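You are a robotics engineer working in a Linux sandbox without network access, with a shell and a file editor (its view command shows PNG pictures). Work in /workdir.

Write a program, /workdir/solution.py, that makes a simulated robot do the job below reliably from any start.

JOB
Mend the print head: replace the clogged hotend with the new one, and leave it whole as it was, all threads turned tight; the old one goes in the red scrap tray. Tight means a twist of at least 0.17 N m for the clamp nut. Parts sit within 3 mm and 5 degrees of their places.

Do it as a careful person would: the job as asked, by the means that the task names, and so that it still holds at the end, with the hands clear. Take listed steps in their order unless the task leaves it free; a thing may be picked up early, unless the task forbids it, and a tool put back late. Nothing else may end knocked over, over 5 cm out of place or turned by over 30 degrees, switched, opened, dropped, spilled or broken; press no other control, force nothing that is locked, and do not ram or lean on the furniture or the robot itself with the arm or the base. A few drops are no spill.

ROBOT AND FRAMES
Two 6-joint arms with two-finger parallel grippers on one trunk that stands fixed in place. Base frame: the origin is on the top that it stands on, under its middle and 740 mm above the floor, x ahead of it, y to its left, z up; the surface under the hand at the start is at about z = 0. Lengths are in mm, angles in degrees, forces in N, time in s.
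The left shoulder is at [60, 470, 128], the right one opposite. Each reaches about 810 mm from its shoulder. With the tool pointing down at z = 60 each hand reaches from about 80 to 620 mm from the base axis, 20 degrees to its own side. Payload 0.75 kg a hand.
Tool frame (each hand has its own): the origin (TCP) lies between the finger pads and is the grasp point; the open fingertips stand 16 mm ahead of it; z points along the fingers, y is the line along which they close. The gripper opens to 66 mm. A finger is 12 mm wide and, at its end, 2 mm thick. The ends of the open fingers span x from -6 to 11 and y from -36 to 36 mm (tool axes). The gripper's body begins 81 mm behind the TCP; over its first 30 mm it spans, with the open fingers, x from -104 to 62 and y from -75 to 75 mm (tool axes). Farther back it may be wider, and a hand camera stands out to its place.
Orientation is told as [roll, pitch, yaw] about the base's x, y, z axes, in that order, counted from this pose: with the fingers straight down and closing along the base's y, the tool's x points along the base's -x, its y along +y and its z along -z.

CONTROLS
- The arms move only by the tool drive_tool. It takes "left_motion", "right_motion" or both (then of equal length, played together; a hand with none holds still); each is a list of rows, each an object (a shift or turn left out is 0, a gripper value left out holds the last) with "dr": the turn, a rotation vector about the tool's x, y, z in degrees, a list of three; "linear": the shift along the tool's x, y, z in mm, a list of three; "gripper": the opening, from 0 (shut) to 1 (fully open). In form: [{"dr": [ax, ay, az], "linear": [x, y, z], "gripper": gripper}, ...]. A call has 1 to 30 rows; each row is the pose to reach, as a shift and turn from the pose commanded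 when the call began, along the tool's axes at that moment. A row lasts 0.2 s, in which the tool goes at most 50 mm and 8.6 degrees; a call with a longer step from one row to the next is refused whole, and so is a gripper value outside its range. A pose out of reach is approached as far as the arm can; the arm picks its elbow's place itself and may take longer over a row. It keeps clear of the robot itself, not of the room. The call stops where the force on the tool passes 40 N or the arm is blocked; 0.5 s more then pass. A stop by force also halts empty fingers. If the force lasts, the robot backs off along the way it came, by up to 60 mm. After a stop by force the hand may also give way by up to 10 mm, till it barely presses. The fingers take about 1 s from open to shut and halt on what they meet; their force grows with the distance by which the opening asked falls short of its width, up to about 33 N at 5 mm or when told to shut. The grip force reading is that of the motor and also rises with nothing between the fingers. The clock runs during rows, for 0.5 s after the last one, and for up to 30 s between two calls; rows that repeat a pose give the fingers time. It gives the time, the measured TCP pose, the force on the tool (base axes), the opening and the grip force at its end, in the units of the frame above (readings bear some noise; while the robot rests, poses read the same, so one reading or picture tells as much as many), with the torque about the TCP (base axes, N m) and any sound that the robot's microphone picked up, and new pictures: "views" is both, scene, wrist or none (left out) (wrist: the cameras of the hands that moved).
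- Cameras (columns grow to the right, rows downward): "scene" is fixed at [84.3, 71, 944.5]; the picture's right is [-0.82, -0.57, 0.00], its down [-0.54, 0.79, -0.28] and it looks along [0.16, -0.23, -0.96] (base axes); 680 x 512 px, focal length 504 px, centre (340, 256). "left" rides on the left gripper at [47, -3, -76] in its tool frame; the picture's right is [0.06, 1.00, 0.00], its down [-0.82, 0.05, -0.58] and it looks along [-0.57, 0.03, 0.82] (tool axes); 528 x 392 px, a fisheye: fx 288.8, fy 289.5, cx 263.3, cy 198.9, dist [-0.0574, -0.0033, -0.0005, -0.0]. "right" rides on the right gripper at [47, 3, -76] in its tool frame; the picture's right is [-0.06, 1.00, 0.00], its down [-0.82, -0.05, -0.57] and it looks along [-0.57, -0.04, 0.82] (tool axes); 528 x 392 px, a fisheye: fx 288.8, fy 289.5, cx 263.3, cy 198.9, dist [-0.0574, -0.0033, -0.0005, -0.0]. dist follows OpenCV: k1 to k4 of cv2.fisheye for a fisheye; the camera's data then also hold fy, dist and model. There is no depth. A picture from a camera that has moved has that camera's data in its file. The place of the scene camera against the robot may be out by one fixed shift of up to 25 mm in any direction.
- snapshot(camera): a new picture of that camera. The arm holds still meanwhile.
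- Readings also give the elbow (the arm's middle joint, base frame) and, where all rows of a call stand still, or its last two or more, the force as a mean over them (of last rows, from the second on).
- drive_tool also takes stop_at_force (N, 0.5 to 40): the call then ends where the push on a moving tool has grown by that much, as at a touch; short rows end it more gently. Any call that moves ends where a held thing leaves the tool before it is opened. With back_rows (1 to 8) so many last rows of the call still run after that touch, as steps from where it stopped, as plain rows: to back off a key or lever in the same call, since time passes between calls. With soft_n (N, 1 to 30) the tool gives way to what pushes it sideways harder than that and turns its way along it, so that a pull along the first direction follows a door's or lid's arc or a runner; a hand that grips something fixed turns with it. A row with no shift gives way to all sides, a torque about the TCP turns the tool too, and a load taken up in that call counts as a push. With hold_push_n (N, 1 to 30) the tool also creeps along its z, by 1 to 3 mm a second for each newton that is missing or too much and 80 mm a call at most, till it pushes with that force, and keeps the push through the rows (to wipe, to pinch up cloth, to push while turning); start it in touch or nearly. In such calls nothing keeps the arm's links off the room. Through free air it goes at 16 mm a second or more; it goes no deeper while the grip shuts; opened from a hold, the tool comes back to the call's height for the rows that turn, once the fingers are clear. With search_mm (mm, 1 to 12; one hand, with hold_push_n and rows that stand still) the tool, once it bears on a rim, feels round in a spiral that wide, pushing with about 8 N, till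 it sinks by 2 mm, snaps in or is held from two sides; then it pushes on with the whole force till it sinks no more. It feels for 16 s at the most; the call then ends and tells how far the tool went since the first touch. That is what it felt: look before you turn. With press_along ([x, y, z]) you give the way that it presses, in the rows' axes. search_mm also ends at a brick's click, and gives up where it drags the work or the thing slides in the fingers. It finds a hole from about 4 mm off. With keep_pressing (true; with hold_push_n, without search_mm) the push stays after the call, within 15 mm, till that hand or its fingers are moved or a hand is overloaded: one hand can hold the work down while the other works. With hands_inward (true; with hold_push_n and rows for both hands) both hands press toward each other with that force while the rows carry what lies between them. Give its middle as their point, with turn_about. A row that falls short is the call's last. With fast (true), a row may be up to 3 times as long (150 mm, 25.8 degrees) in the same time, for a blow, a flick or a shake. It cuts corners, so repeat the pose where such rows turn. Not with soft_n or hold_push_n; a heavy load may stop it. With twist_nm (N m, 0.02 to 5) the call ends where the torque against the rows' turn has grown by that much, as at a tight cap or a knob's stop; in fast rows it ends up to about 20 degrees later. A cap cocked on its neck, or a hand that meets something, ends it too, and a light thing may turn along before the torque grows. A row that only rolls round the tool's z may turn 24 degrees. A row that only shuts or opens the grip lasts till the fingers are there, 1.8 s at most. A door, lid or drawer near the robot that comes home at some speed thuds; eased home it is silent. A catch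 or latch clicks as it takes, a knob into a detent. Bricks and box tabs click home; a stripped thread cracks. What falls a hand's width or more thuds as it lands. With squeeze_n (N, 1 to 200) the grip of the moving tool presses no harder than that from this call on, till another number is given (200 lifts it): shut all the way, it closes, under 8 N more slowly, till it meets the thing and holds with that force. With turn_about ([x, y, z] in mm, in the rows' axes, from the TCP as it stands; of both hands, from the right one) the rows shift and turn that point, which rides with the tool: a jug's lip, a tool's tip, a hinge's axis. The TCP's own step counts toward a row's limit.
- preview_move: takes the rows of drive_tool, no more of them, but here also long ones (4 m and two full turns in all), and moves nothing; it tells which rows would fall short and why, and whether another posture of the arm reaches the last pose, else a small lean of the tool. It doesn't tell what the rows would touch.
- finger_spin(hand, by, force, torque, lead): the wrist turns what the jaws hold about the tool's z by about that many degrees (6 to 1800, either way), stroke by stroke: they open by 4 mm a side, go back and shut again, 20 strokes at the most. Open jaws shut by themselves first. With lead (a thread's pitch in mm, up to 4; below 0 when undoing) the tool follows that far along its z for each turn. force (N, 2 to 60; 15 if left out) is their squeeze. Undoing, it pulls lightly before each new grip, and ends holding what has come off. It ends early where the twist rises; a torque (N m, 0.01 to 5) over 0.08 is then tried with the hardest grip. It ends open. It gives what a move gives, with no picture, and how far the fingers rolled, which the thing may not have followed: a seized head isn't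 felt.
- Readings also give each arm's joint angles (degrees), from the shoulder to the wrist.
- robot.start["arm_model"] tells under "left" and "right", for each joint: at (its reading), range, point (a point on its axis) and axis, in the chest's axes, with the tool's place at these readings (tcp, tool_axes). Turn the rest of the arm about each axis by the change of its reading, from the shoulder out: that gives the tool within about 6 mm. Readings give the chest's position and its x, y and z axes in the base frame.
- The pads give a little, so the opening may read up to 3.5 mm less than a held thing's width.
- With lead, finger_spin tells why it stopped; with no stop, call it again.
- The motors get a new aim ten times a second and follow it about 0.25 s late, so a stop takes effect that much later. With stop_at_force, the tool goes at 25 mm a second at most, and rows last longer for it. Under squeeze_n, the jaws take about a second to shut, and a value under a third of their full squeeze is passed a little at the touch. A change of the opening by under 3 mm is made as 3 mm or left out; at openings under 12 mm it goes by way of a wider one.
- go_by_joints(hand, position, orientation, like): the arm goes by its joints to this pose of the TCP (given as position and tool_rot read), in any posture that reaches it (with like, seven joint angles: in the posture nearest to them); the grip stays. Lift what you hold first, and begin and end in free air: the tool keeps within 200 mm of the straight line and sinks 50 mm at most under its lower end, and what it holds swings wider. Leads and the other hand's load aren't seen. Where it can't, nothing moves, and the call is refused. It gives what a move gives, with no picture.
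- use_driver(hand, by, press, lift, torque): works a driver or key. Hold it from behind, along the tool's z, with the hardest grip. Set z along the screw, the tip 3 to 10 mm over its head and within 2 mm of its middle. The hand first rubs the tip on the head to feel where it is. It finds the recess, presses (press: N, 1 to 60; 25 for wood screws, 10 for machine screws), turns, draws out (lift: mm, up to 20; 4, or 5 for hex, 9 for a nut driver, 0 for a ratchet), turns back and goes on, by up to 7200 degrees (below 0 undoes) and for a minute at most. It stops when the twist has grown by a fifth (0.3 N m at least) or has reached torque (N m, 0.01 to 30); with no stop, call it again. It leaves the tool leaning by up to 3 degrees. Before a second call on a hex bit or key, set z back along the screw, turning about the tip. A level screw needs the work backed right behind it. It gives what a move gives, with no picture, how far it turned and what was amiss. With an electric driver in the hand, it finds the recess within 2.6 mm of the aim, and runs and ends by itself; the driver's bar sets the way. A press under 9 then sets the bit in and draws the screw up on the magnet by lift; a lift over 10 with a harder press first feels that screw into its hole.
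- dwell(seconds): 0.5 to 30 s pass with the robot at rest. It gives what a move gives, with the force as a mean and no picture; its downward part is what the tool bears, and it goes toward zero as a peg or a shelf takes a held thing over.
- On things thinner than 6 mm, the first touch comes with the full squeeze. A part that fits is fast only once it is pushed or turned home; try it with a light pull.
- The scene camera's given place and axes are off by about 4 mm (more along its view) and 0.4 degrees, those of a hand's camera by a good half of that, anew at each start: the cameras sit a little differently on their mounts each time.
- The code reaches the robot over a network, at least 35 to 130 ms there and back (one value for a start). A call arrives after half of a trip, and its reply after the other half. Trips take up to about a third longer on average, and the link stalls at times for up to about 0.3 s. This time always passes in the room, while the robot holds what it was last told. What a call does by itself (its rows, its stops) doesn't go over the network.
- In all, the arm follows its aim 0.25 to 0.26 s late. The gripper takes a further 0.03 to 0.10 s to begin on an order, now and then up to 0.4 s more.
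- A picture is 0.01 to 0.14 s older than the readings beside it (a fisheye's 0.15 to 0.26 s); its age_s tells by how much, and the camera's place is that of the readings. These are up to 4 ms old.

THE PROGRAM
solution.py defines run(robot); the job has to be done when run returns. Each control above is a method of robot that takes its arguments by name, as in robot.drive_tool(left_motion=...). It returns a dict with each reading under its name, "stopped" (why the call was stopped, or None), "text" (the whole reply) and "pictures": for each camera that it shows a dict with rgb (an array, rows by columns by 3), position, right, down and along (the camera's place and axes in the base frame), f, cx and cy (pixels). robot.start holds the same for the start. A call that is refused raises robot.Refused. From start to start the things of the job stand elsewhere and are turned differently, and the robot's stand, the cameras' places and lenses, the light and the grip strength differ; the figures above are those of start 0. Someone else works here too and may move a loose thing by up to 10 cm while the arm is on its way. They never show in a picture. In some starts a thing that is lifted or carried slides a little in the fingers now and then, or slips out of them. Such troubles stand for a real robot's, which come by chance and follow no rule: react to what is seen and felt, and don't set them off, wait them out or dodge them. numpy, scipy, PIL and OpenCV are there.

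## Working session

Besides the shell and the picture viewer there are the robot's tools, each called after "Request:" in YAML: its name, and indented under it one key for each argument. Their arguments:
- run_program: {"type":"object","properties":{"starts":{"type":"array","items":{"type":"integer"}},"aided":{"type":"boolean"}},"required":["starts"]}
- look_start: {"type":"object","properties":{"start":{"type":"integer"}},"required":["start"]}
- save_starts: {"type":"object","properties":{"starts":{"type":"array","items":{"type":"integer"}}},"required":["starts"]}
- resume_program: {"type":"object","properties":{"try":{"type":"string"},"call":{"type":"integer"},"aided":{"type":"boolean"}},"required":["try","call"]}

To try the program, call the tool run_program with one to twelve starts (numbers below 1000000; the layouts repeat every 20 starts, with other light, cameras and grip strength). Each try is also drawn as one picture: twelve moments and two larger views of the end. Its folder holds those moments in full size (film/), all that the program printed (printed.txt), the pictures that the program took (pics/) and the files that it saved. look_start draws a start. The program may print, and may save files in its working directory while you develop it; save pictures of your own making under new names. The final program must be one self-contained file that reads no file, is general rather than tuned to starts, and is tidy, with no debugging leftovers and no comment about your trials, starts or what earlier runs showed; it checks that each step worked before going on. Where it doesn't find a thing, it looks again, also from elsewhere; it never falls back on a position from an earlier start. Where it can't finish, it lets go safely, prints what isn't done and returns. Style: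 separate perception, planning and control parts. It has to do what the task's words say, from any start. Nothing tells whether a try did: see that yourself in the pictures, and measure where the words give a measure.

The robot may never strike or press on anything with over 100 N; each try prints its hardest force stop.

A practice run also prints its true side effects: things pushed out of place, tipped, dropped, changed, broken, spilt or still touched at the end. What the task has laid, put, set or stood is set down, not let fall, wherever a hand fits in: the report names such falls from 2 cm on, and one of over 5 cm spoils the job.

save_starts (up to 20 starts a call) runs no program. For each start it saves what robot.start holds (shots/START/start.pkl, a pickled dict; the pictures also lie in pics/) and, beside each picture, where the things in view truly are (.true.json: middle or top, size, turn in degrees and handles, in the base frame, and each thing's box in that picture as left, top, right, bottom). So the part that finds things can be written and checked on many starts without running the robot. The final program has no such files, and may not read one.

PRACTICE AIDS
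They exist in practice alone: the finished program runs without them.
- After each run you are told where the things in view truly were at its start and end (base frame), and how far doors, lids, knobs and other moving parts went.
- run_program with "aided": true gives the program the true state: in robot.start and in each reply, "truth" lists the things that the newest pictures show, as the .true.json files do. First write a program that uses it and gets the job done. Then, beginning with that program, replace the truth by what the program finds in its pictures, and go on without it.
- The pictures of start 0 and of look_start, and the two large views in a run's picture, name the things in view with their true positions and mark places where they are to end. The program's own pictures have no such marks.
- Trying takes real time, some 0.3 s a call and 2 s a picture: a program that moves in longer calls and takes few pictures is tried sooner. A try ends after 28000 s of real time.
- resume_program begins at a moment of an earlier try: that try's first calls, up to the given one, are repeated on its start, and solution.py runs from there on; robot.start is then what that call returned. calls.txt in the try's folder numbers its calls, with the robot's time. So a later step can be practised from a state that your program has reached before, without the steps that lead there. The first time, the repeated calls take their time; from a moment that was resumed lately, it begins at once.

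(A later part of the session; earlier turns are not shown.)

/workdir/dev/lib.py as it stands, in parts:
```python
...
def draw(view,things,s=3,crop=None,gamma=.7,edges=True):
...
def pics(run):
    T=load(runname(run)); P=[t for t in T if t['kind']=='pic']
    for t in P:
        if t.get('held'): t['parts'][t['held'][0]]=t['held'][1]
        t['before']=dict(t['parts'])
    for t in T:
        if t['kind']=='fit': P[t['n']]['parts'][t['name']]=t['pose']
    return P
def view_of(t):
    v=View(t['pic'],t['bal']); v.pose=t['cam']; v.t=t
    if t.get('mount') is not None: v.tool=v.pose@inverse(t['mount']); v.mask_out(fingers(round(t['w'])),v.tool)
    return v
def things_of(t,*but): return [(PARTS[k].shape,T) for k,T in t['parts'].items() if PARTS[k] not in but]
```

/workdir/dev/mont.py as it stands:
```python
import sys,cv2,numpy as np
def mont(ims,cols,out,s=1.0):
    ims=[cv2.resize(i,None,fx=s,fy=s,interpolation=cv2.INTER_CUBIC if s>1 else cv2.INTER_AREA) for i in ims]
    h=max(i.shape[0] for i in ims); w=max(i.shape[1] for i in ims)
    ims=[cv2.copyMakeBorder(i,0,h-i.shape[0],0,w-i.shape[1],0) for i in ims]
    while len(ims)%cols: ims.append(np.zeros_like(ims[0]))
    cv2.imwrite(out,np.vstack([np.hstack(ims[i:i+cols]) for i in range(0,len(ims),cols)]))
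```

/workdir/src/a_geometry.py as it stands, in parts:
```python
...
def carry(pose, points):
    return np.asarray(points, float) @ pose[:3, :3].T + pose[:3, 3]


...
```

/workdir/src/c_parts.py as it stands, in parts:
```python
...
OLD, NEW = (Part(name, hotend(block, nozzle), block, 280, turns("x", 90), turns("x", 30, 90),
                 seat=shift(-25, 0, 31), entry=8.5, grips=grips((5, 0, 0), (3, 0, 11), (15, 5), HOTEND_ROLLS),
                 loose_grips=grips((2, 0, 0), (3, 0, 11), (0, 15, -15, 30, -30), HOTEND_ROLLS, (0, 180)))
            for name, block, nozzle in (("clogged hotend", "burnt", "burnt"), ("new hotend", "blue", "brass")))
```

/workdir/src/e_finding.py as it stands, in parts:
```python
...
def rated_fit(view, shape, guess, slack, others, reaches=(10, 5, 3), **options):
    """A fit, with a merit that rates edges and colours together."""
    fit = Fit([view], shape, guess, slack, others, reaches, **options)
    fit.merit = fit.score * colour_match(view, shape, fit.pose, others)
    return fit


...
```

```bash
cd /workdir && cat src/h_job.py; cat dev/debug.py dev/build.sh dev/last.sh
```

```text
# =============================================================================
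# The job
# =============================================================================

WRIST_STROKE = 165.0
TIGHT = 0.27


class Repair:
    """The steps of the repair; each one can be taken up again after a setback."""

    def __init__(self, robot):
        self.robot, self.bench = robot, Bench()
        self.right, self.left = Hand(robot, "right", self.bench), Hand(robot, "left", self.bench)
        self.hands = {"right": self.right, "left": self.left}
        self.models = {side: hand.model for side, hand in self.hands.items()}

    # ----- finding things

    def survey(self):
        """With the hands out of the way, find the kit and the loose things in the scene camera's picture."""
        self.left.rest()
        self.right.rest()
        picture = self.robot.snapshot(camera="scene")["pictures"]["scene"]
        view = View(picture, colour_balance(picture["rgb"]))
        kit = search(view, self.bench.kit_as_built(), [])
        if not kit:
            raise Setback("the repair kit is not in the scene camera's picture")
        for model in self.models.values():
            model.place_kit(shift(*kit.pose[:2, 3]) @ turn(z=heading(kit.pose[:3, 0])))
        view.pose = inverse(kit.pose) @ view.pose
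        keep_scene(picture, view)  #DEV
        for part in (TRAY, NEW, SHROUD, CLAMP, NUT, OLD):
            if part is TRAY or self.bench.off_seat(part)[0] > 10:
                self.spot(view, part)

    def spot(self, view, part, slack=(4, 4, 3, 5, 5, 6)):
        """Look for the part where it was and else in the whole view; tell whether it was seen."""
        others, guess = self.bench.things(part), self.bench.poses.get(part)
        fit = guess is not None and fit_near(view, part, guess, slack, others)
        if not fit or fit.merit < 0.3:
            fit = best([fit, search(view, part, others)])
        if fit:
            self.bench.poses[part] = fit.pose if guess is None else nearest_twin(part, fit.pose, guess)
            dbg("  spot", part.name, fit.merit, fit.support, to_vector(self.bench.poses[part]))  #DEV
            keep_fit(part, fit)  #DEV
        return bool(fit)

    def use(self, side):
        """Make the other hand give way, and bring this one to the kit."""
        hand = self.hands[side]
        (self.left if hand is self.right else self.right).rest()
        if hand.resting or not hand.calibrated:
            hand.arrive()
        return hand

    def find(self, part):
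        """Make sure that the part's place is known: by the scene camera, else by each hand's from all over the bench."""
        if part not in self.bench.poses:
            self.survey()
        for side, x, y in product(self.hands, (0, -120), (0, 150, 280)):
            goal = shift(x, y * self.hands[side].outward, 150) @ FINGERS_DOWN
            if part not in self.bench.poses and self.models[side].reaches(goal):
                hand = self.use(side)
                hand.travel(goal)
                self.spot(hand.look(), part)
        if part not in self.bench.poses:
            raise Setback(f"the {part.name} is nowhere to be seen")

    # ----- taking and putting

    def reach(self, part, plan):
        """Bring open fingers round the part as plan() says, planning anew from each closer look."""
        for _ in range(5):
            self.find(part)
            move = plan()
            if not move:
                raise Setback(f"no hand can get at the {part.name}")
            hand = self.use(move.side)
            dbg("reach", part.name, move.side, to_vector(move.pose @ move.grip @ FINGERS_DOWN), "to", to_vector(move.target @ move.grip @ FINGERS_DOWN))  #DEV
            hand.set_fingers(66)
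            hand.travel(viewpoint(move.pose @ move.grip))
            if not self.spot(hand.look(), part):
                del self.bench.poses[part]
                continue
            earlier, move = move, plan()
            if move and move.side == earlier.side and np.less(gap(move.pose, earlier.pose), (20, 100)).all():
                break
        else:
            raise Setback(f"the {part.name} is not where it was seen")
        hand.set_fingers(opening_for(part, move.grip))
        hand.travel(move.pose @ move.grip @ shift(z=-26))
        self.spot(hand.look(), part, (1.5, 1.5, 1.5, 2, 2, 2))
        pose = nearest_twin(part, self.bench.poses[part], move.pose)
        if gap(pose, move.pose)[0] > 8:
            raise Setback(f"the {part.name} has moved")
        move.pose = pose
        hand.settle(pose @ move.grip @ shift(z=-24), across=1.2, height=3, angle=1.5)
        hand.go(pose @ move.grip @ shift(z=-1), step=8)
        hand.settle(pose @ move.grip, across=0.6, height=1.0, tries=6)
        return move

    def lift(self, hand, height):
        """Raise what the hand holds straight up, and see how it is held."""
        start = hand.pose
        for rise in np.arange(6, height, 8):
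            hand.go(shift(z=rise) @ start, step=4, free=False)
            dbg("   lift", rise, difference(hand.pose, start), hand.force)  #DEV
            if hand.height_over(start) < rise - 7:
                hand.let_go()
                raise Setback("a part does not come free")
        hand.go(shift(z=height) @ start, step=8)
        hand.look_at_load()

    def set_down(self, hand, target):
        """Set what the hand holds down on the target below it, let go, and see where it lies."""
        part = hand.held
        hand.go(shift(z=6) @ target @ hand.grip, step=10)
        hand.settle(shift(z=5) @ target @ hand.grip, across=2, height=1.5, tries=4)
        hand.lower(target @ hand.grip, beyond=12)
        hand.check_hold()
        hand.let_go()
        hand.withdraw()
        if not self.spot(hand.look(), part):
            del self.bench.poses[part]

    def park(self, hand, first):
        """Stand what the hand holds on the first spot, or on the next one that is seen to be free."""
        part, stance = hand.held, turn(*turn_of(first))
        taken = []
        for spot in [first] + free_spots(self.right.model, self.bench, part, stance, first[:2, 3]):
            if any(gap(spot, other)[0] < 45 for other in taken):
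                continue
            if room_for_hand(hand.model, self.bench, part, shift(z=1.5) @ spot, hand.grip) < 8:
                continue
            hand.travel(shift(z=35) @ spot @ hand.grip @ shift(x=25))
            view = hand.look_at_load()
            if is_bare(view, part, spot, self.bench.things(KIT) + [(part.shape, hand.pose @ inverse(hand.grip))]):
                hand.travel(shift(z=25) @ spot @ hand.grip)
                return self.set_down(hand, spot)
            dbg("  spot taken", spot[:3, 3])  #DEV
            taken.append(spot)
        raise Setback(f"there is no free spot for the {part.name}")

    def fetch(self, part):
        """Get the part into the right hand, in a grip that suits its seat; lay it handier first if need be."""
        def plan():
            return (plan_fitting(self.models, self.bench, part)
                    or plan_parking(self.models, self.bench, part, part.loose_grips))

        for _ in range(5):
            move = self.reach(part, plan)
            hand = self.hands[move.side]
            hand.close_on(part, move.pose)
            self.lift(hand, 25)
            if move.target is part.seat:
                return
            self.park(hand, move.target)
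        raise Setback(f"the {part.name} does not come to lie handily")

    def insert(self, part, seat, depth):
        """Lower the part in the right hand onto the seat, till it is less than depth above it."""
        hand = self.right
        hand.travel(shift(z=part.entry + 6) @ seat @ hand.grip)
        for offset in ((0, 0), (0, 0), (0.7, 0), (-0.7, 0), (0, 0.7), (0, -0.7)):
            for height, across in ((4, 0.6), (2, 0.3)):
                if not hand.look_at_load().sees_kit:
                    raise Setback("the print head is not made out")
                goal = shift(*offset) @ seat @ hand.grip
                hand.settle(shift(z=part.entry + height) @ goal, inverse(hand.grip)[:3, 3], across)
            left = hand.lower(goal, beyond=4)
            hand.look_at_load()
            dbg("inserted", part.name, left, difference(hand.pose @ inverse(hand.grip), seat))  #DEV
            if (hand.pose @ inverse(hand.grip))[2, 3] - seat[2, 3] < depth:
                return
            hand.go(shift(z=part.entry + 4) @ goal, step=4, free=False)
        raise Setback(f"the {part.name} does not go into its place")

    # ----- taking the head apart

    def hold_carriage(self):
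        """Press on the motor with the shut left fingers, from the side, so that the right hand has room."""
        hand, tip = self.left, (3.7, 0, 16)
        press = shift(*MOTOR_TOP) @ turn(z=45) @ turn(y=48) @ turn(z=-45) @ FINGERS_DOWN @ inverse(shift(*tip))
        hand.go(shift(20, 60, 70) @ press)
        hand.set_fingers(0)
        hand.go(shift(8, 8, 30) @ press)
        hand.look()
        hand.go(shift(z=12) @ press, step=10)
        hand.look()
        hand.settle(shift(z=9) @ press, tip, across=1, height=1.5, tries=5)
        hand.lower(press, beyond=6)
        for force in (9, 18, 26):
            hand.push(hand.pose, force, tip)
        return press

    def remove_shroud(self):
        self.use("left")
        press = self.hold_carriage()
        self.left.resting = True
        try:
            move = self.reach(SHROUD, lambda: plan_parking({"right": self.right.model}, self.bench, SHROUD, SHROUD.grips))
            self.right.close_on(SHROUD, move.pose)
            start = self.right.pose
            for force in range(4, 35, 3):
                self.right.push(start, -force)
                if self.right.height_over(start) > SHROUD.entry - 2:
                    break
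            self.right.go(shift(z=20) @ start, free=False)
        finally:
            self.left.resting = False
            self.left.relax()
            self.left.go(shift(8, 8, 30) @ press, shift(20, 60, 70) @ press, step=15)
            self.left.rest()
        self.lift(self.right, 12)
        self.park(self.right, move.target)

    def take_off(self, part):
        move = self.reach(part, lambda: plan_parking({"right": self.right.model}, self.bench, part, part.grips))
        self.right.close_on(part, move.pose)
        self.lift(self.right, part.entry + 8)
        self.park(self.right, move.target)

    def grip_nut(self, wrist, squeeze=200):
        """With the open fingers round the nut, wind the wrist to this angle and grip the nut in their middle."""
        hand = self.right
        hand.roll(wrist)
        self.spot(hand.look(), NUT, (0.3, 0.3, 1.5, 1, 1, 10))
        nut = at_level(NUT.seat, self.bench.poses[NUT][2, 3]) @ turn(z=heading(-hand.pose[:3, 0]))
        hand.settle(nut @ NUT.grips[0], (0, 0, 12), across=0.5, tries=6)
        hand.close_on(NUT, nut)
        return nut[2, 3]

    def remove_nut(self):
        hand = self.right
        move = self.reach(NUT, lambda: plan_parking({"right": hand.model}, self.bench, NUT, NUT.grips))
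        for _ in range(12):
            level = self.grip_nut(WRIST_STROKE)
            hand.roll(-WRIST_STROKE, THREAD_PITCH * WRIST_STROKE / 180)
            if level > STUD_TOP - 2.5:
                hand.go(shift(z=4) @ hand.pose, step=2, free=False)
                hand.look_at_load()
                dbg("nut level", (hand.pose @ inverse(hand.grip))[2, 3])  #DEV
                if (hand.pose @ inverse(hand.grip))[2, 3] > STUD_TOP + 0.7:
                    break
            hand.let_go()
        else:
            raise Setback("the clamp nut does not come off")
        self.lift(hand, 12)
        self.park(hand, move.target)

    def scrap_old(self):
        self.find(TRAY)
        hand = self.right
        move = self.reach(OLD, lambda: plan_move({"right": hand.model}, self.bench, OLD, OLD.grips, [tray_spot(self.bench)], -5))
        hand.close_on(OLD, move.pose)
        self.lift(hand, 20)
        hand.travel(shift(z=50) @ tray_spot(self.bench) @ hand.grip @ shift(x=40))
        self.spot(hand.look_at_load(), TRAY)
        hand.travel(shift(z=30) @ tray_spot(self.bench) @ hand.grip)
        self.set_down(hand, tray_spot(self.bench))
        if not self.bench.in_tray(OLD):
            raise Setback("the clogged hotend is not in the tray")

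    # ----- building it up

    def fit(self, part):
        self.fetch(part)
        self.insert(part, part.seat, 1.5)
        self.right.let_go()
        self.right.withdraw()
        self.spot(self.right.look(), part)
        dbg("FITTED", part.name, self.bench.off_seat(part))  #DEV

    def fit_nut(self):
        hand = self.right
        self.fetch(NUT)
        hand.travel(shift(z=20) @ NUT.seat @ hand.grip)
        hand.roll(-WRIST_STROKE + 3, step=8)
        seat = NUT.seat @ turn(z=heading((hand.pose @ inverse(hand.grip))[:3, 0]))
        self.insert(NUT, seat, STUD_TOP - 45)
        save_state(self, 100)
        for _ in range(9):
            for wrist in np.linspace(-WRIST_STROKE, WRIST_STROKE, 7)[1:]:
                hand.roll(wrist, -THREAD_PITCH / 6.5)
                dbg("   roll", hand.reply["time"], hand.command - hand.joints, hand.torque, hand.force, hand.opening, hand.reply["right_finger_force"], hand.pose[:3, 3])
            hand.let_go()
            level = self.grip_nut(-WRIST_STROKE)
            if level < 46.7:
                break


def run(robot):
    trace("start", start=robot.start)  #DEV
    job = Repair(robot)
    steps = [job.survey, job.remove_shroud, job.remove_nut, lambda: job.take_off(CLAMP), job.scrap_old,
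             lambda: job.fit(NEW), lambda: job.fit(CLAMP), job.fit_nut]
    for n, step in enumerate(steps):
        dbg("== STEP", n)
        try:
            step()
        except Setback as e:
            dbg("SETBACK", e); print(e)
            return
        save_state(job, n)
import pickle, time as _time
np.set_printoptions(precision=2, suppress=True, linewidth=200)
_log = None
PICS = []
def trace(kind, **data):
    global _log
    if _log is None: _log = open('trace.pkl', 'wb')
    if 'reply' in data: data['reply'] = {k: v for k, v in data['reply'].items() if k not in ('pictures', 'arm_model')}
    pickle.dump(dict(kind=kind, **data), _log); _log.flush()
def dbg(*a):
    with open('dbg.txt', 'a') as f: print(*[('%.2f' % x if isinstance(x, (float, np.floating)) else np.array(x) if isinstance(x, tuple) else x) for x in a], file=f)
def keep_view(h, view):
    PICS.append(1)
    trace('pic', tag='', side=h.side, pic=h.shot['pictures'][h.side], bal=h.balance, mount=h.mount, w=h.opening, cam=view.pose, q=h.joints,
          parts={p.name: T for p, T in h.bench.poses.items()}, held=h.held and (h.held.name, h.pose @ inverse(h.grip)), truth=h.shot.get('truth'))
def keep_scene(pic, view):
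    dbg('  scene', len(PICS)); PICS.append(1)
    trace('pic', tag='scene', side='scene', pic=pic, bal=colour_balance(pic['rgb']), mount=None, cam=view.pose, parts={'repair kit': np.eye(4)}, held=None)
def keep_fit(part, fit): trace('fit', name=part.name, pose=fit.pose, n=len(PICS) - 1)
def save_state(job, n):
    hs = {}
    for s, h in job.hands.items():
        d = {k: v for k, v in h.__dict__.items() if k not in ('robot', 'bench', 'model', 'chain', 'held', 'reply', 'shot')}
        hs[s] = (d, {k: v for k, v in h.model.__dict__.items() if k != 'chain'}, h.held and h.held.name)
    t = max(h.reply['time'] for h in job.hands.values())
    trace('state', n=n, t=t, hands=hs, poses={p.name: T for p, T in job.bench.poses.items()}); dbg('state', n, 't', t)
def load_state(robot, run, n):
    T = []
    with open(f'/workdir/runs/{run}/trace.pkl', 'rb') as f:
        try:
            while True: T.append(pickle.load(f))
        except EOFError: pass
    st = [t for t in T if t['kind'] == 'state' and t['n'] == n][-1]
    robot.start['arm_model'] = [t for t in T if t['kind'] == 'start'][0]['start']['arm_model']
    trace('start', start=robot.start)
    job = Repair(robot); P = {p.name: p for p in (KIT, TRAY, SHROUD, NUT, CLAMP, OLD, NEW)}
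    job.bench.poses = {P[k]: v for k, v in st['poses'].items()}
    for s, (d, m, held) in st['hands'].items():
        h = job.hands[s]; h.__dict__.update(d); h.model.__dict__.update(m); h.held = P.get(held)
    return job
#!/bin/bash
# build.sh [extra.py] : development build;  build.sh final : the tidy program
cd /workdir
if [ "$1" = final ]; then cat src/*.py | grep -v '#DEV' > solution.py
else cat src/*.py dev/debug.py $1 > solution.py; fi
python3 -m py_compile solution.py && wc -l solution.py
#!/bin/bash
d=$(ls -d /workdir/runs/*${1:+$1} | tail -1); [[ "$1" =~ ^[0-9]+$ ]] && d=$(ls -d /workdir/runs/*_start$1 | tail -1)
cat $d/dbg.txt | sed -E 's/([^ ])  +/\1 /g; s/\[ /[/g; s/ \]/]/g' | grep -v "${X:-merits}"
```

```bash
cd /workdir && cat dev/lib.py dev/refine.py dev/show.py dev/tr.py dev/sub.py
```

```text
import glob as _g, pickle, sys, time, json
for _f in sorted(_g.glob('/workdir/src/*.py')): exec(compile(open(_f).read(),_f,'exec'))
sys.path.insert(0,'/workdir/dev')
from mont import mont
np.set_printoptions(precision=2,suppress=True,linewidth=220)
def trace(*a,**k): pass
def dbg(*a): pass
def load(run):
    out=[]
    with open(f'/workdir/runs/{run}/trace.pkl','rb') as f:
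        try:
            while True: out.append(pickle.load(f))
        except EOFError: return out
def draw(view,things,s=3,crop=None,gamma=.7,edges=True):
    im=(255*(np.clip(view.rgb[...,::-1],0,255)/255.)**gamma).astype(np.uint8)
    im=cv2.resize(im,None,fx=s,fy=s,interpolation=cv2.INTER_CUBIC)
    for i,(sh,po) in enumerate(things if edges else []):
        e=Edges(view,sh,po,things[:i]+things[i+1:],2)
        if not len(e.index): continue
        m,v=e.pulls(np.zeros(len(e.index)),1.5); v=v/np.maximum(e.weights,1e-6)
        for p,vv in zip(e.pixels,v):
            q=((p+.5)*s-.5).round().astype(int); im[q[1]:q[1]+1+(s>3),q[0]:q[0]+1+(s>3)]=(0,255,0) if vv>.25 else (255,0,255)
    if crop is not None:
        c,h=crop; h=np.broadcast_to(h,2); c=view.pixels(np.array(c,float)); im=cv2.getRectSubPix(im,(int(2*h[0]*s)|1,int(2*h[1]*s)|1),tuple(map(float,(c*s).round())))
    return im[::-1,::-1].copy()
def plot(series,out,cols=3,size=(400,300)):
    ims=[]
    for title,curves in series:
        im=np.full((size[1],size[0],3),255,np.uint8); al=np.vstack([np.c_[x,y] for x,y in curves]); lo,hi=al.min(0),al.max(0)
        for k,(x,y) in enumerate(curves):
            p=((np.c_[x,y]-lo)/(hi-lo+1e-9)*[size[0]-20,-(size[1]-50)]+[10,size[1]-10]).astype(np.int32); c=[(200,0,0),(0,0,200),(0,150,0),(0,0,0)][k%4]
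            cv2.polylines(im,[p],False,c,1,cv2.LINE_AA); [cv2.circle(im,tuple(map(int,q)),2,c,-1) for q in p]
        cv2.putText(im,f'{title} x {lo[0]:.2f}..{hi[0]:.2f} y {lo[1]:.2f}..{hi[1]:.2f}',(5,15),0,.45,(0,0,0),1,cv2.LINE_AA); ims.append(im)
    mont(ims,cols,out)
def views(run,*tags):
    out=[]
    for t in load(run):
        if t['kind']=='pic' and (t['tag'] in tags or not tags):
            v=View(t['pic'],t['bal']); v.pose=t['cam']; v.t=t; v.key=t['tag']
            if t.get('mount') is not None: v.mask_out(fingers(t['w']),v.pose@inverse(t['mount']))
            out.append(v)
    return out
def rect(v,axes,lo,hi,level,s=10,pose=np.eye(4),gamma=.6,grid=5):
    a,b=np.meshgrid(np.arange(lo[0],hi[0],1/s),np.arange(hi[1],lo[1],-1/s)); P=np.full(a.shape+(3,),float(level)); P[...,axes[0]]=a; P[...,axes[1]]=b
    im=v.colours(v.pixels(carry(pose,P))); im=(255*(np.clip(im[...,::-1],0,255)/255.)**gamma).astype(np.uint8).copy()
    for g in range(int(np.ceil(lo[0]/grid)*grid),int(hi[0]),grid):
        cv2.putText(im,str(g),(int((g-lo[0])*s)-10,12),0,.4,(0,255,255))
        for h in range(int(np.ceil(lo[1]/grid)*grid),int(hi[1]),grid):
            cv2.circle(im,(int((g-lo[0])*s),int((hi[1]-h)*s)),1,(0,255,255),-1); cv2.putText(im,str(h),(0,int((hi[1]-h)*s)+4),0,.4,(0,255,255))
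    return im
def fit_camera(view,shape,slack=(8,8,8,4,4,4),reaches=(24,12,6,3),pose=np.eye(4)):
    f=Fit([view],shape,pose,slack,reaches=reaches,pivot=view.pose)
    view.pose=pose@inverse(f.pose)@view.pose
    return f
def moved(solids,pose):
    out=[]
    for s in solids:
        n=len(s.corners)//2; c=carry(pose,s.corners); out.append(Solid(s.material,c[:n],c[n:],smooth=not s.sharp[-1],outlined=s.outlined))
    return out
_t=open('/workdir/dev/fitlib.py').read(); exec(_t[_t.index('def bundle'):])
ORIGIN={n:o for o,ns in {(290,-55):(0,1,2,8,10,11,12,17,18),(240,-105):(3,4,7,14,15,19),(240,-55):(5,),(190,-55):(6,13,16),(240,-5):(9,)}.items() for n in ns}
PARTS={p.name:p for p in (KIT,TRAY,SHROUD,NUT,CLAMP,OLD,NEW)}
import os
def runname(r): return sorted(os.listdir('/workdir/runs'))[-1] if r=='-' else r if '_' in r else [d for d in sorted(os.listdir('/workdir/runs')) if d.endswith('_start'+r)][-1]
def pics(run):
    T=load(runname(run)); P=[t for t in T if t['kind']=='pic']
    for t in P:
        if t.get('held'): t['parts'][t['held'][0]]=t['held'][1]
        t['before']=dict(t['parts'])
    for t in T:
        if t['kind']=='fit': P[t['n']]['parts'][t['name']]=t['pose']
    return P
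def view_of(t):
    v=View(t['pic'],t['bal']); v.pose=t['cam']; v.t=t
    if t.get('mount') is not None: v.tool=v.pose@inverse(t['mount']); v.mask_out(fingers(round(t['w'])),v.tool)
    return v
def things_of(t,*but): return [(PARTS[k].shape,T) for k,T in t['parts'].items() if PARTS[k] not in but]
exec(open('/workdir/dev/lib.py').read())
_S=Shape
class Shape(_S):
    def __init__(s,solids,spacing=1.0):
        _S.__init__(s,solids,spacing); c=[]
        for i,o in enumerate(solids):
            if not o.outlined: continue
            n=np.clip(np.round(norm(o.ends-o.starts)/spacing),1,90).astype(int); e=np.repeat(np.arange(len(n)),n)
            c.append((np.full(len(e),i),e,np.concatenate([(np.arange(k)+.5)/k for k in n])))
        s.owner,s.edge,s.part=map(np.concatenate,zip(*c))
def mv(L,T): return [s.moved(T) for s in L]
def nut(P): return [slab('red',circle(P['R'],6),(P['z0'],P['z1']),smooth=True).moved(turn(z=a)) for a in (0,30)]+[post('brass',(0,0),P['rb'],(-.02,P['z1']+.02)),post('bore',(0,0),P['rh'],(0,P['z1']+.04))]
def clamp(P): return [box('orange',(-P['cw'],P['cw']),(-12,12),(P['cn'],P['ct'])),*[box('orange',(-P['cw'],P['cw']),y,(P['cb'],P['cn'])) for y in ((-12,-P['cy']),(P['cy'],12))],
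    *[post('orange',(0,y),P['cr'],(P['c0'],P['c1'])) for y in (-P['cd'],P['cd'])],*[post('bore',(0,y),P['ch'],(0,P['c1']+.02)) for y in (-P['cd'],P['cd'])]]
def shroud(P): x=(P['sx0'],P['sx1']); return [box('yellow',x,(-P['sy'],P['sy']),(P['sz0'],P['sz1'])),box('yellow',x,(P['si'],P['sy']),(P['sb'],P['sz0'])),box('yellow',x,(-P['sy'],-P['si']),(P['sb'],P['sz0'])),
    *[post('yellow',(0,y),P['sr'],(0,P['sz0']),outlined=False) for y in (-22.5,22.5)],box('black',(-P['f'],P['f']),(-P['f'],P['f']),(P['sz1'],P['fz']),cut=P['fc']),post('white',(0,0),P['hr'],(35,P['fz']+.02))]
P=dict(R=12.15,z0=0,z1=14,rb=4.8,rh=3.3,ny=0,cw=2.6,cn=6.3,ct=14,cb=.3,cy=6.3,cr=6.9,c0=0,c1=14,cd=18,ch=3.1,sx0=-16,sx1=16,sy=28,sz0=30.7,sz1=32.7,si=26,sb=0,sr=5.4,f=15,fz=42.7,fc=1.2,hr=5.85,sx=-31)
if __name__=='__main__' and len(sys.argv)==1:
    Q=pics('020_start4'); V=[]
    for i in (2,3,4,6,7,8,9,12,13,27,28):
        v=view_of(Q[i]); v.key='s'*(i<9)+'n'*(i<14); V.append(v)
    def build(P,k): return Shape(KIT.shape.solids+mv(clamp(P),CLAMP.seat)+mv(OLD.shape.solids,OLD.seat)+('n' in k)*mv(nut(P),NUT.seat@turn(z=P['ny']*5))+('s' in k)*mv(shroud(P),shift(P['sx'],0,15.3)))
    sc=[sum(Fit([v],_S(nut(P),1),NUT.seat@turn(z=a),[.01]*6,reaches=(2,)).score for v in V[:9]) for a in range(0,30,3)]; print(np.array(sc)); P['ny']=np.argmax(sc)*3/5
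    P=bundle(V,build,P,[k for k in P if k!='sr'],iters=4,reach=4)
    mont([draw(v,[(build(P,v.key),np.eye(4))],s=3.5,crop=((-10,0,45),85),gamma=.6) for v in (V[2],V[4],V[6],V[7],V[8],V[10])],3,'view/a.png')
exec(open('/workdir/dev/lib.py').read())
P=pics(sys.argv[1]); s=float(os.environ.get('S',1.5)); ims=[]
for a in sys.argv[2:]:
    t=P[int(a)]; v=view_of(t); c=os.environ.get('C'); z=os.environ.get('Z')
    crop=eval(c) if c else (carry(v.tool,(0,0,22)),int(z)) if z else None
    im=draw(v,things_of(t),s=s,crop=crop,edges=os.environ.get('E','1')=='1'); cv2.putText(im,a,(5,20),0,.7,(0,255,255),2); ims.append(im)
mont(ims,int(os.environ.get('N',2)),'/workdir/view/a.png')
exec(open('/workdir/dev/lib.py').read())
import os
run=sys.argv[1] if sys.argv[1]!='-' else sorted(os.listdir('/workdir/runs'))[-1]
last=None
for i,t in enumerate([t for t in load(run) if t['kind']=='pic']):
    if t.get('truth'):
        s=' '.join(f"{o['name'].split()[-1]} {[int(x) for x in o['centre']]} y{o['yaw']:.0f} t{o['tilt']}" for o in t['truth'] if 'centre' in o and any(k in o['name'] for k in sys.argv[2:]))
        if s!=last: print(i,t['side'],t['tag'],s)
        last=s
def sub(f,*pairs):
    s=open('/workdir/src/'+f).read()
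    for a,b in zip(pairs[::2],pairs[1::2]):
        assert s.count(a)==1,(f,s.count(a),a)
        s=s.replace(a,b)
    open('/workdir/src/'+f,'w').write(s)
def between(f,a,b,new):
    s=open('/workdir/src/'+f).read(); i=s.index(a); j=s.index(b,i) if b else len(s)
    open('/workdir/src/'+f,'w').write(s[:i]+new+s[j:])
```

```bash
cd /workdir && dev/last.sh | tail -42; sed -n '/^def bundle/,$p' dev/fitlib.py; tail -5 runs/021_start4/calls.txt
```

```text
  spot hotend clamp 0.51 94.58 [0.93 0.18 30.33 0.13 -1.5 0.04]
   settle 2 [0.42 -0.3 -1.34 0.01 -0.05 0.05]
   settle 2 [0.14 0.11 0.8 0.31 0.16 -0.06]
  closed hotend clamp 49.00 50.07
   lift 6.00 [-1.01 -1.44 4.67 -0.26 0.32 -0.06] [0.4 0.8 -2.9]
   lift 14.00 [-0.81 -1.46 12.92 -0.25 0.33 -0.13] [0.5 -0.2 -2.]
   lift 22.00 [-0.51 -1.29 20.58 -0.25 0.33 -0.09] [0.4 -0.1 -1.5]
  look right 29 t 288.10 0.47 204.02 [0.51 -1.7 0.44 -0.49 -0.05 0.14]
  load 0.50 106.48 [0.53 -0.11 0.18 0.08 -0.96 0.05] +- [0.23 0.09 0.47 0.56 1.05 0.35]
  look right 30 t 291.90 no kit
  load 0.49 113.02 [0.01 -0.02 -0.07 -0.04 -0.22 0.05] +- [0.23 0.09 0.48 0.56 1.04 0.35]
   settle 0 [-0.54 -0.79 0.44 -0. 0.12 -0.05]
   lower 2.06 [-0.48 -0.13 1.38 0.01 -0.02 -0.06] [0.7 -0.1 1.7]
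   lower -0.44 [-0.37 -0.26 -0.31 -0. -0.11 -0.17] [0.5 -0.2 2.5]
   lower -2.94 [1.32 0.45 -0.19 0.16 -0.53 -0.03] [-1.4 -0.8 9.9]
   lower -5.44 [2.7 1.27 -0.57 0.33 -0.84 0.02] [-3.2 -2.9 16.1]
  look right 31 t 303.50 no kit
  spot hotend clamp 0.57 101.29 [83.9 -178.81 7.85 -0.02 -2.24 0.1]
state 3 t 303.50
== STEP 4
reach clogged hotend right [-17.97 0. 42.22 0. -5. 0.] to [-2.57 -190.15 34.26 0. -5. 0.]
  look right 32 t 308.00 0.59 522.61 [-0.92 -0.86 1.17 -0.76 -0.39 -0.2]
  spot clogged hotend 0.42 106.62 [-26.13 0.23 32.63 -0.88 1.43 -0.4]
  look right 33 t 312.00 0.60 416.72 [0.44 -0.54 0.41 -0.47 -0.29 -0.12]
  spot clogged hotend 0.39 106.44 [-26.32 0.47 32.68 -2.72 0.54 -0.86]
   settle 2 [-0.25 -0.32 -0.55 -0.56 -0.12 -0.52]
   settle 3 [0.32 0.16 -0.02 0.35 -0.25 0.05]
  closed clogged hotend 20.70 22.02
   lift 6 [-0.35 -1.79 4.06 -0.39 0.05 -0.01] [-0.2 -0.4 -2.]
   lift 14 [-0.71 -1.77 12.02 -0.4 -0.03 -0.08] [-0.6 0. -2.1]
  look right 34 t 323.20 0.61 317.10 [0.01 0.25 -0.28 -0.19 -0.12 -0.05]
  load 0.31 63.47 [-1.39 -0.16 1.07 1.88 0.37 -0.65] +- [0.22 0.12 0.41 1.42 0.56 0.31]
  look right 35 t 326.90 no kit
  load 0.27 70.62 [-0.53 -0.43 2.18 12.48 -2.68 -0.6] +- [0.21 0.1 0.42 1.09 0.59 0.24]
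  spot scrap tray 0.35 42.47 [-7.81 -190.51 7.29 -0.05 0.4 0.06]
   settle 1 [1.06 -0.06 -0.21 0. -0.48 0.43]
   lower 2.71 [-0.59 -0.26 1.59 -0.14 0.27 -0.05] [0.4 -0.1 0.8]
   lower 0.21 [-0.34 0.61 0.4 -0.06 0.16 -0.06] [-0.5 -1.6 3.2]
   lower -2.29 [0.32 1.61 0.51 0.12 -0.06 0.04] [-2.7 -3.5 13.1]
   lower -4.79 [1.62 2.74 0.23 0.4 -0.28 -0.17] [-3.5 -3.9 18.5]
  look right 36 t 340.70 0.48 186.16 [-0.18 1.49 2.18 0.35 0.38 -0.04]
SETBACK the clogged hotend is not in the tray
def bundle(views,build,P,free,iters=3,reach=3,sig=2.0):
    """views have .key; build(P,key) gives a Shape in the frame of view.pose"""
    P=dict(P)
    for it in range(iters):
        keys={v.key for v in views}; S={k:build(P,k) for k in keys}; D={}
        for k in keys:
            s=S[k]; d=[]
            first=np.cumsum([0]+[len(o.starts) for o in s.solids]); ix=first[s.owner]+s.edge
            for n in free:
                s2=build({**P,n:P[n]+.02},k); a=np.vstack([o.starts for o in s2.solids])[ix]; b=np.vstack([o.ends for o in s2.solids])[ix]
                d.append(a+(b-a)*s.part[:,None])
            D[k]=d
        H=np.eye(len(free))/sig**2; g=np.zeros(len(free)); sc=[]; rms=[]
        for v in views:
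            f=fit_camera(v,S[v.key],reaches=(3,)); sc.append(f.score); rms.append(np.sqrt((f.misses**2*f.votes).sum()/f.votes.sum()))
            e=Edges(v,S[v.key],np.eye(4),(),reach); m,w=e.pulls(np.zeros(len(e.index)),max(1.5,reach*(1-it/max(iters-1,1))))
            A=np.stack([((v.pixels(d[e.index])-e.pixels)*e.across).sum(1)/.02 for d in D[v.key]],1)
            B=np.stack([e.moved(to_pose(.01*a))/.01 for a in np.eye(6)],1)
            K=np.linalg.inv(B.T*w@B+1e-4*np.eye(6)); AB=A.T*w@B
            H+=A.T*w@A-AB@K@AB.T; g+=A.T*w@m-AB@K@(B.T*w@m)
        dx=np.linalg.solve(H,g); sd=np.sqrt(np.diag(np.linalg.inv(H)))
        for n,d in zip(free,dx): P[n]+=d
    print('score',np.array(sc),'rms %.2f'%np.mean(rms))
    print(', '.join(f'{n}={P[n]:.2f}'+(f'(+-{s:.1f})' if s>.25 else '') for n,s in zip(free,sd)))
    return P
266 336.5 s drive_tool
267 337.7 s drive_tool
268 338.8 s drive_tool
269 340.7 s drive_tool
270 340.8 s snapshot
```

```bash
cd /workdir && python3 dev/tr.py - hotend tray | tail -8; S=1.6 N=2 python3 dev/show.py - 33 34 35 36
```

```text
21 right  hotend [194, 53, 20] y-68 t17 clamp [239, -105, 38] y-90 t0 hotend [214, -105, 31] y-91 t9 tray [230, -295, 20] y-90 t0
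23 right  hotend [194, 53, 20] y-68 t17 clamp [240, -105, 38] y-90 t0 hotend [215, -104, 31] y-91 t9 tray [230, -295, 20] y-90 t0
29 right  hotend [194, 53, 20] y-68 t17 clamp [239, -106, 67] y-90 t0 hotend [214, -105, 31] y-90 t9 tray [230, -295, 20] y-90 t0
30 right  hotend [194, 53, 20] y-68 t17 clamp [295, -285, 48] y-90 t2 hotend [214, -105, 31] y-90 t9 tray [230, -295, 20] y-90 t0
31 right  hotend [194, 53, 20] y-68 t17 clamp [322, -284, 16] y-90 t0 hotend [214, -105, 31] y-90 t9 tray [230, -295, 20] y-90 t0
34 right  hotend [194, 53, 20] y-68 t17 clamp [322, -284, 16] y-90 t0 hotend [213, -108, 50] y-90 t10 tray [230, -295, 20] y-90 t0
35 right  hotend [194, 53, 20] y-68 t17 clamp [322, -284, 16] y-90 t0 hotend [188, -294, 68] y-90 t6 tray [230, -295, 20] y-90 t0
36 right  hotend [194, 53, 20] y-68 t17 clamp [322, -284, 16] y-90 t0 hotend [232, -294, 24] y-90 t9 tray [232, -293, 20] y-90 t0
```

View /workdir/view/a.png

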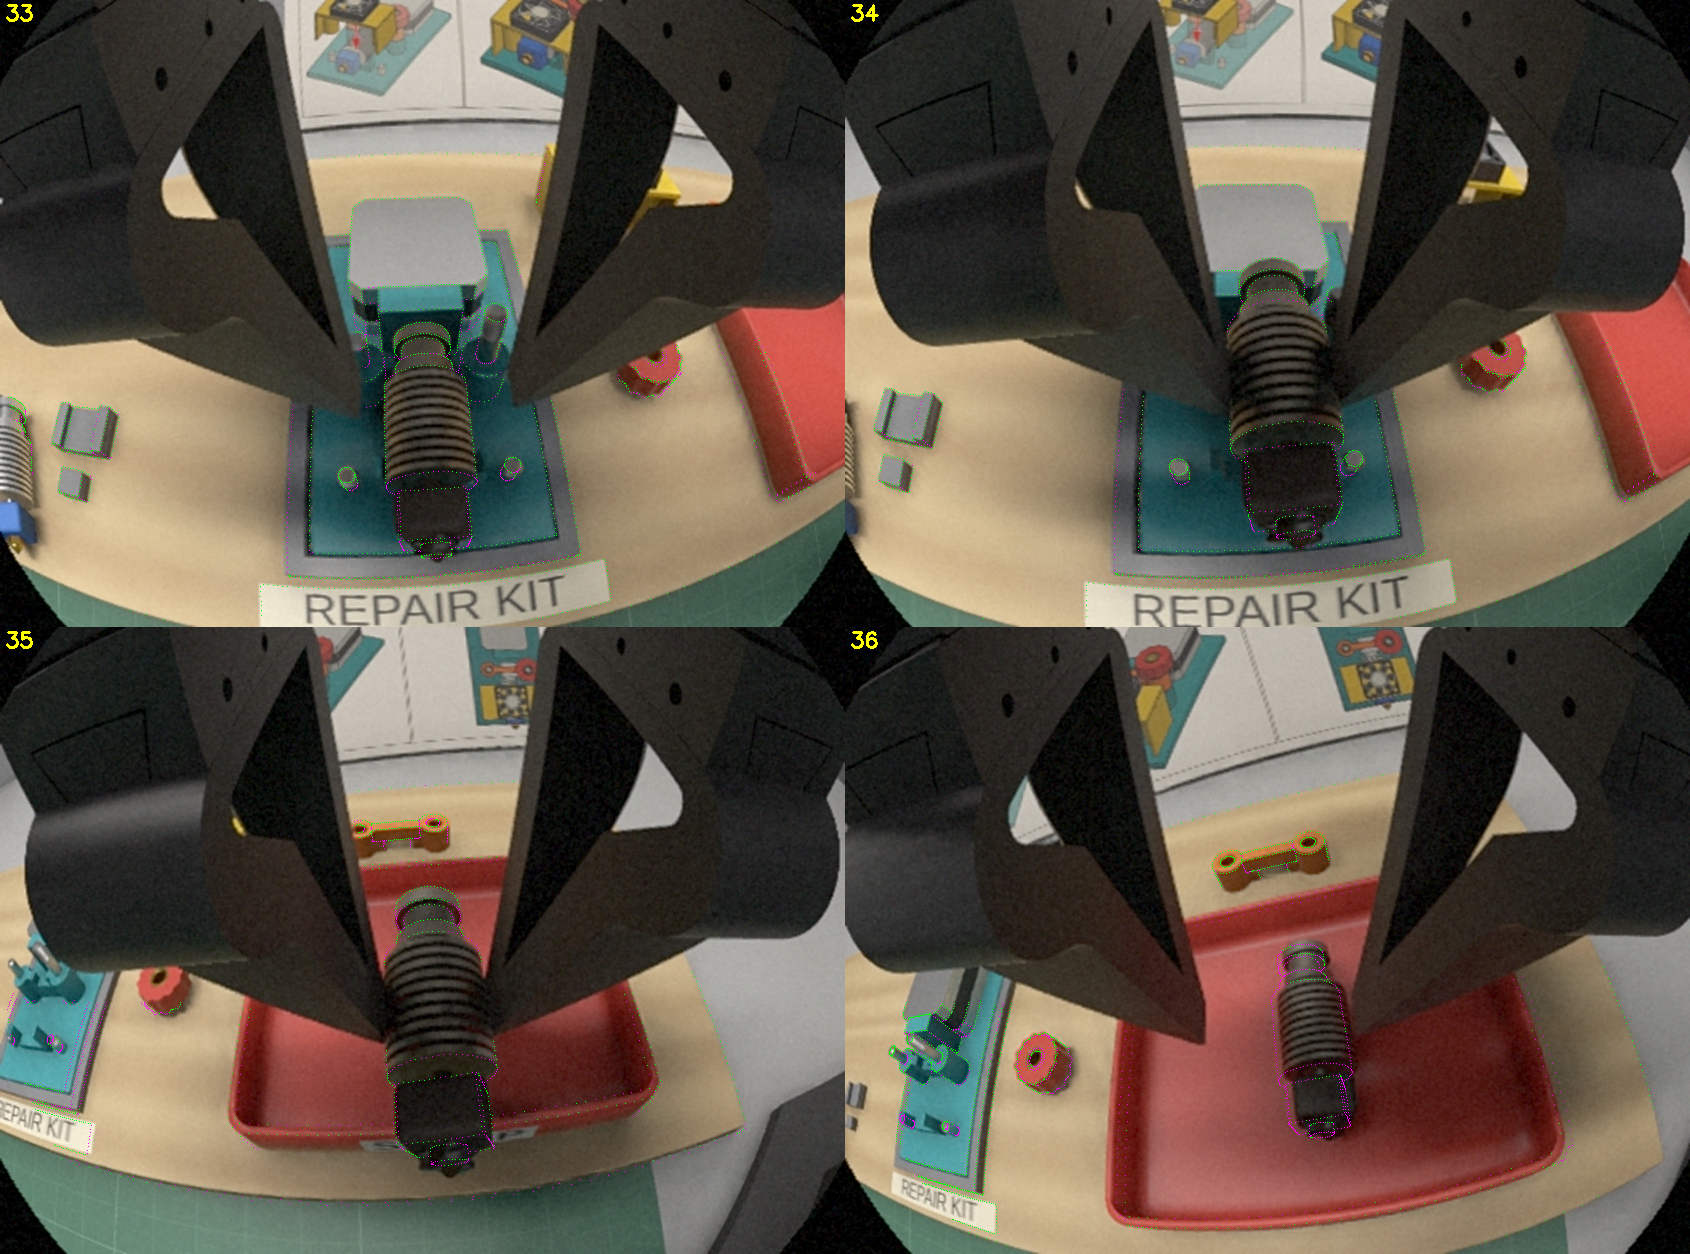

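```bash
cd /workdir && cat > /tmp/a.py <<'E'
exec(open('/workdir/dev/lib.py').read())
Q=pics('021_start4'); ims=[]
for i,h in ((33,(50,90)),(34,(55,100)),(35,(55,100)),(36,(45,80))):
    v=view_of(Q[i]); T=Q[i]['parts'][OLD.name]
    ims.append(draw(v,[],s=400/h[1],crop=(carry(T,(0,0,0)),h),gamma=.45,edges=False))
mont(ims,4,'view/a.png')
v=view_of(Q[36]); T=Q[36]['parts'][OLD.name]; o=things_of(Q[36],OLD)
f=rated_fit(v,OLD.shape,T,(4,4,3,5,5,6),o); print(f.score,f.merit,f.state)
E
python3 /tmp/a.py
```

```text
0.2970826335303787 0.19331088969625926 [ 0.79 -1.96  0.98  2.11  0.35 -0.12]
```

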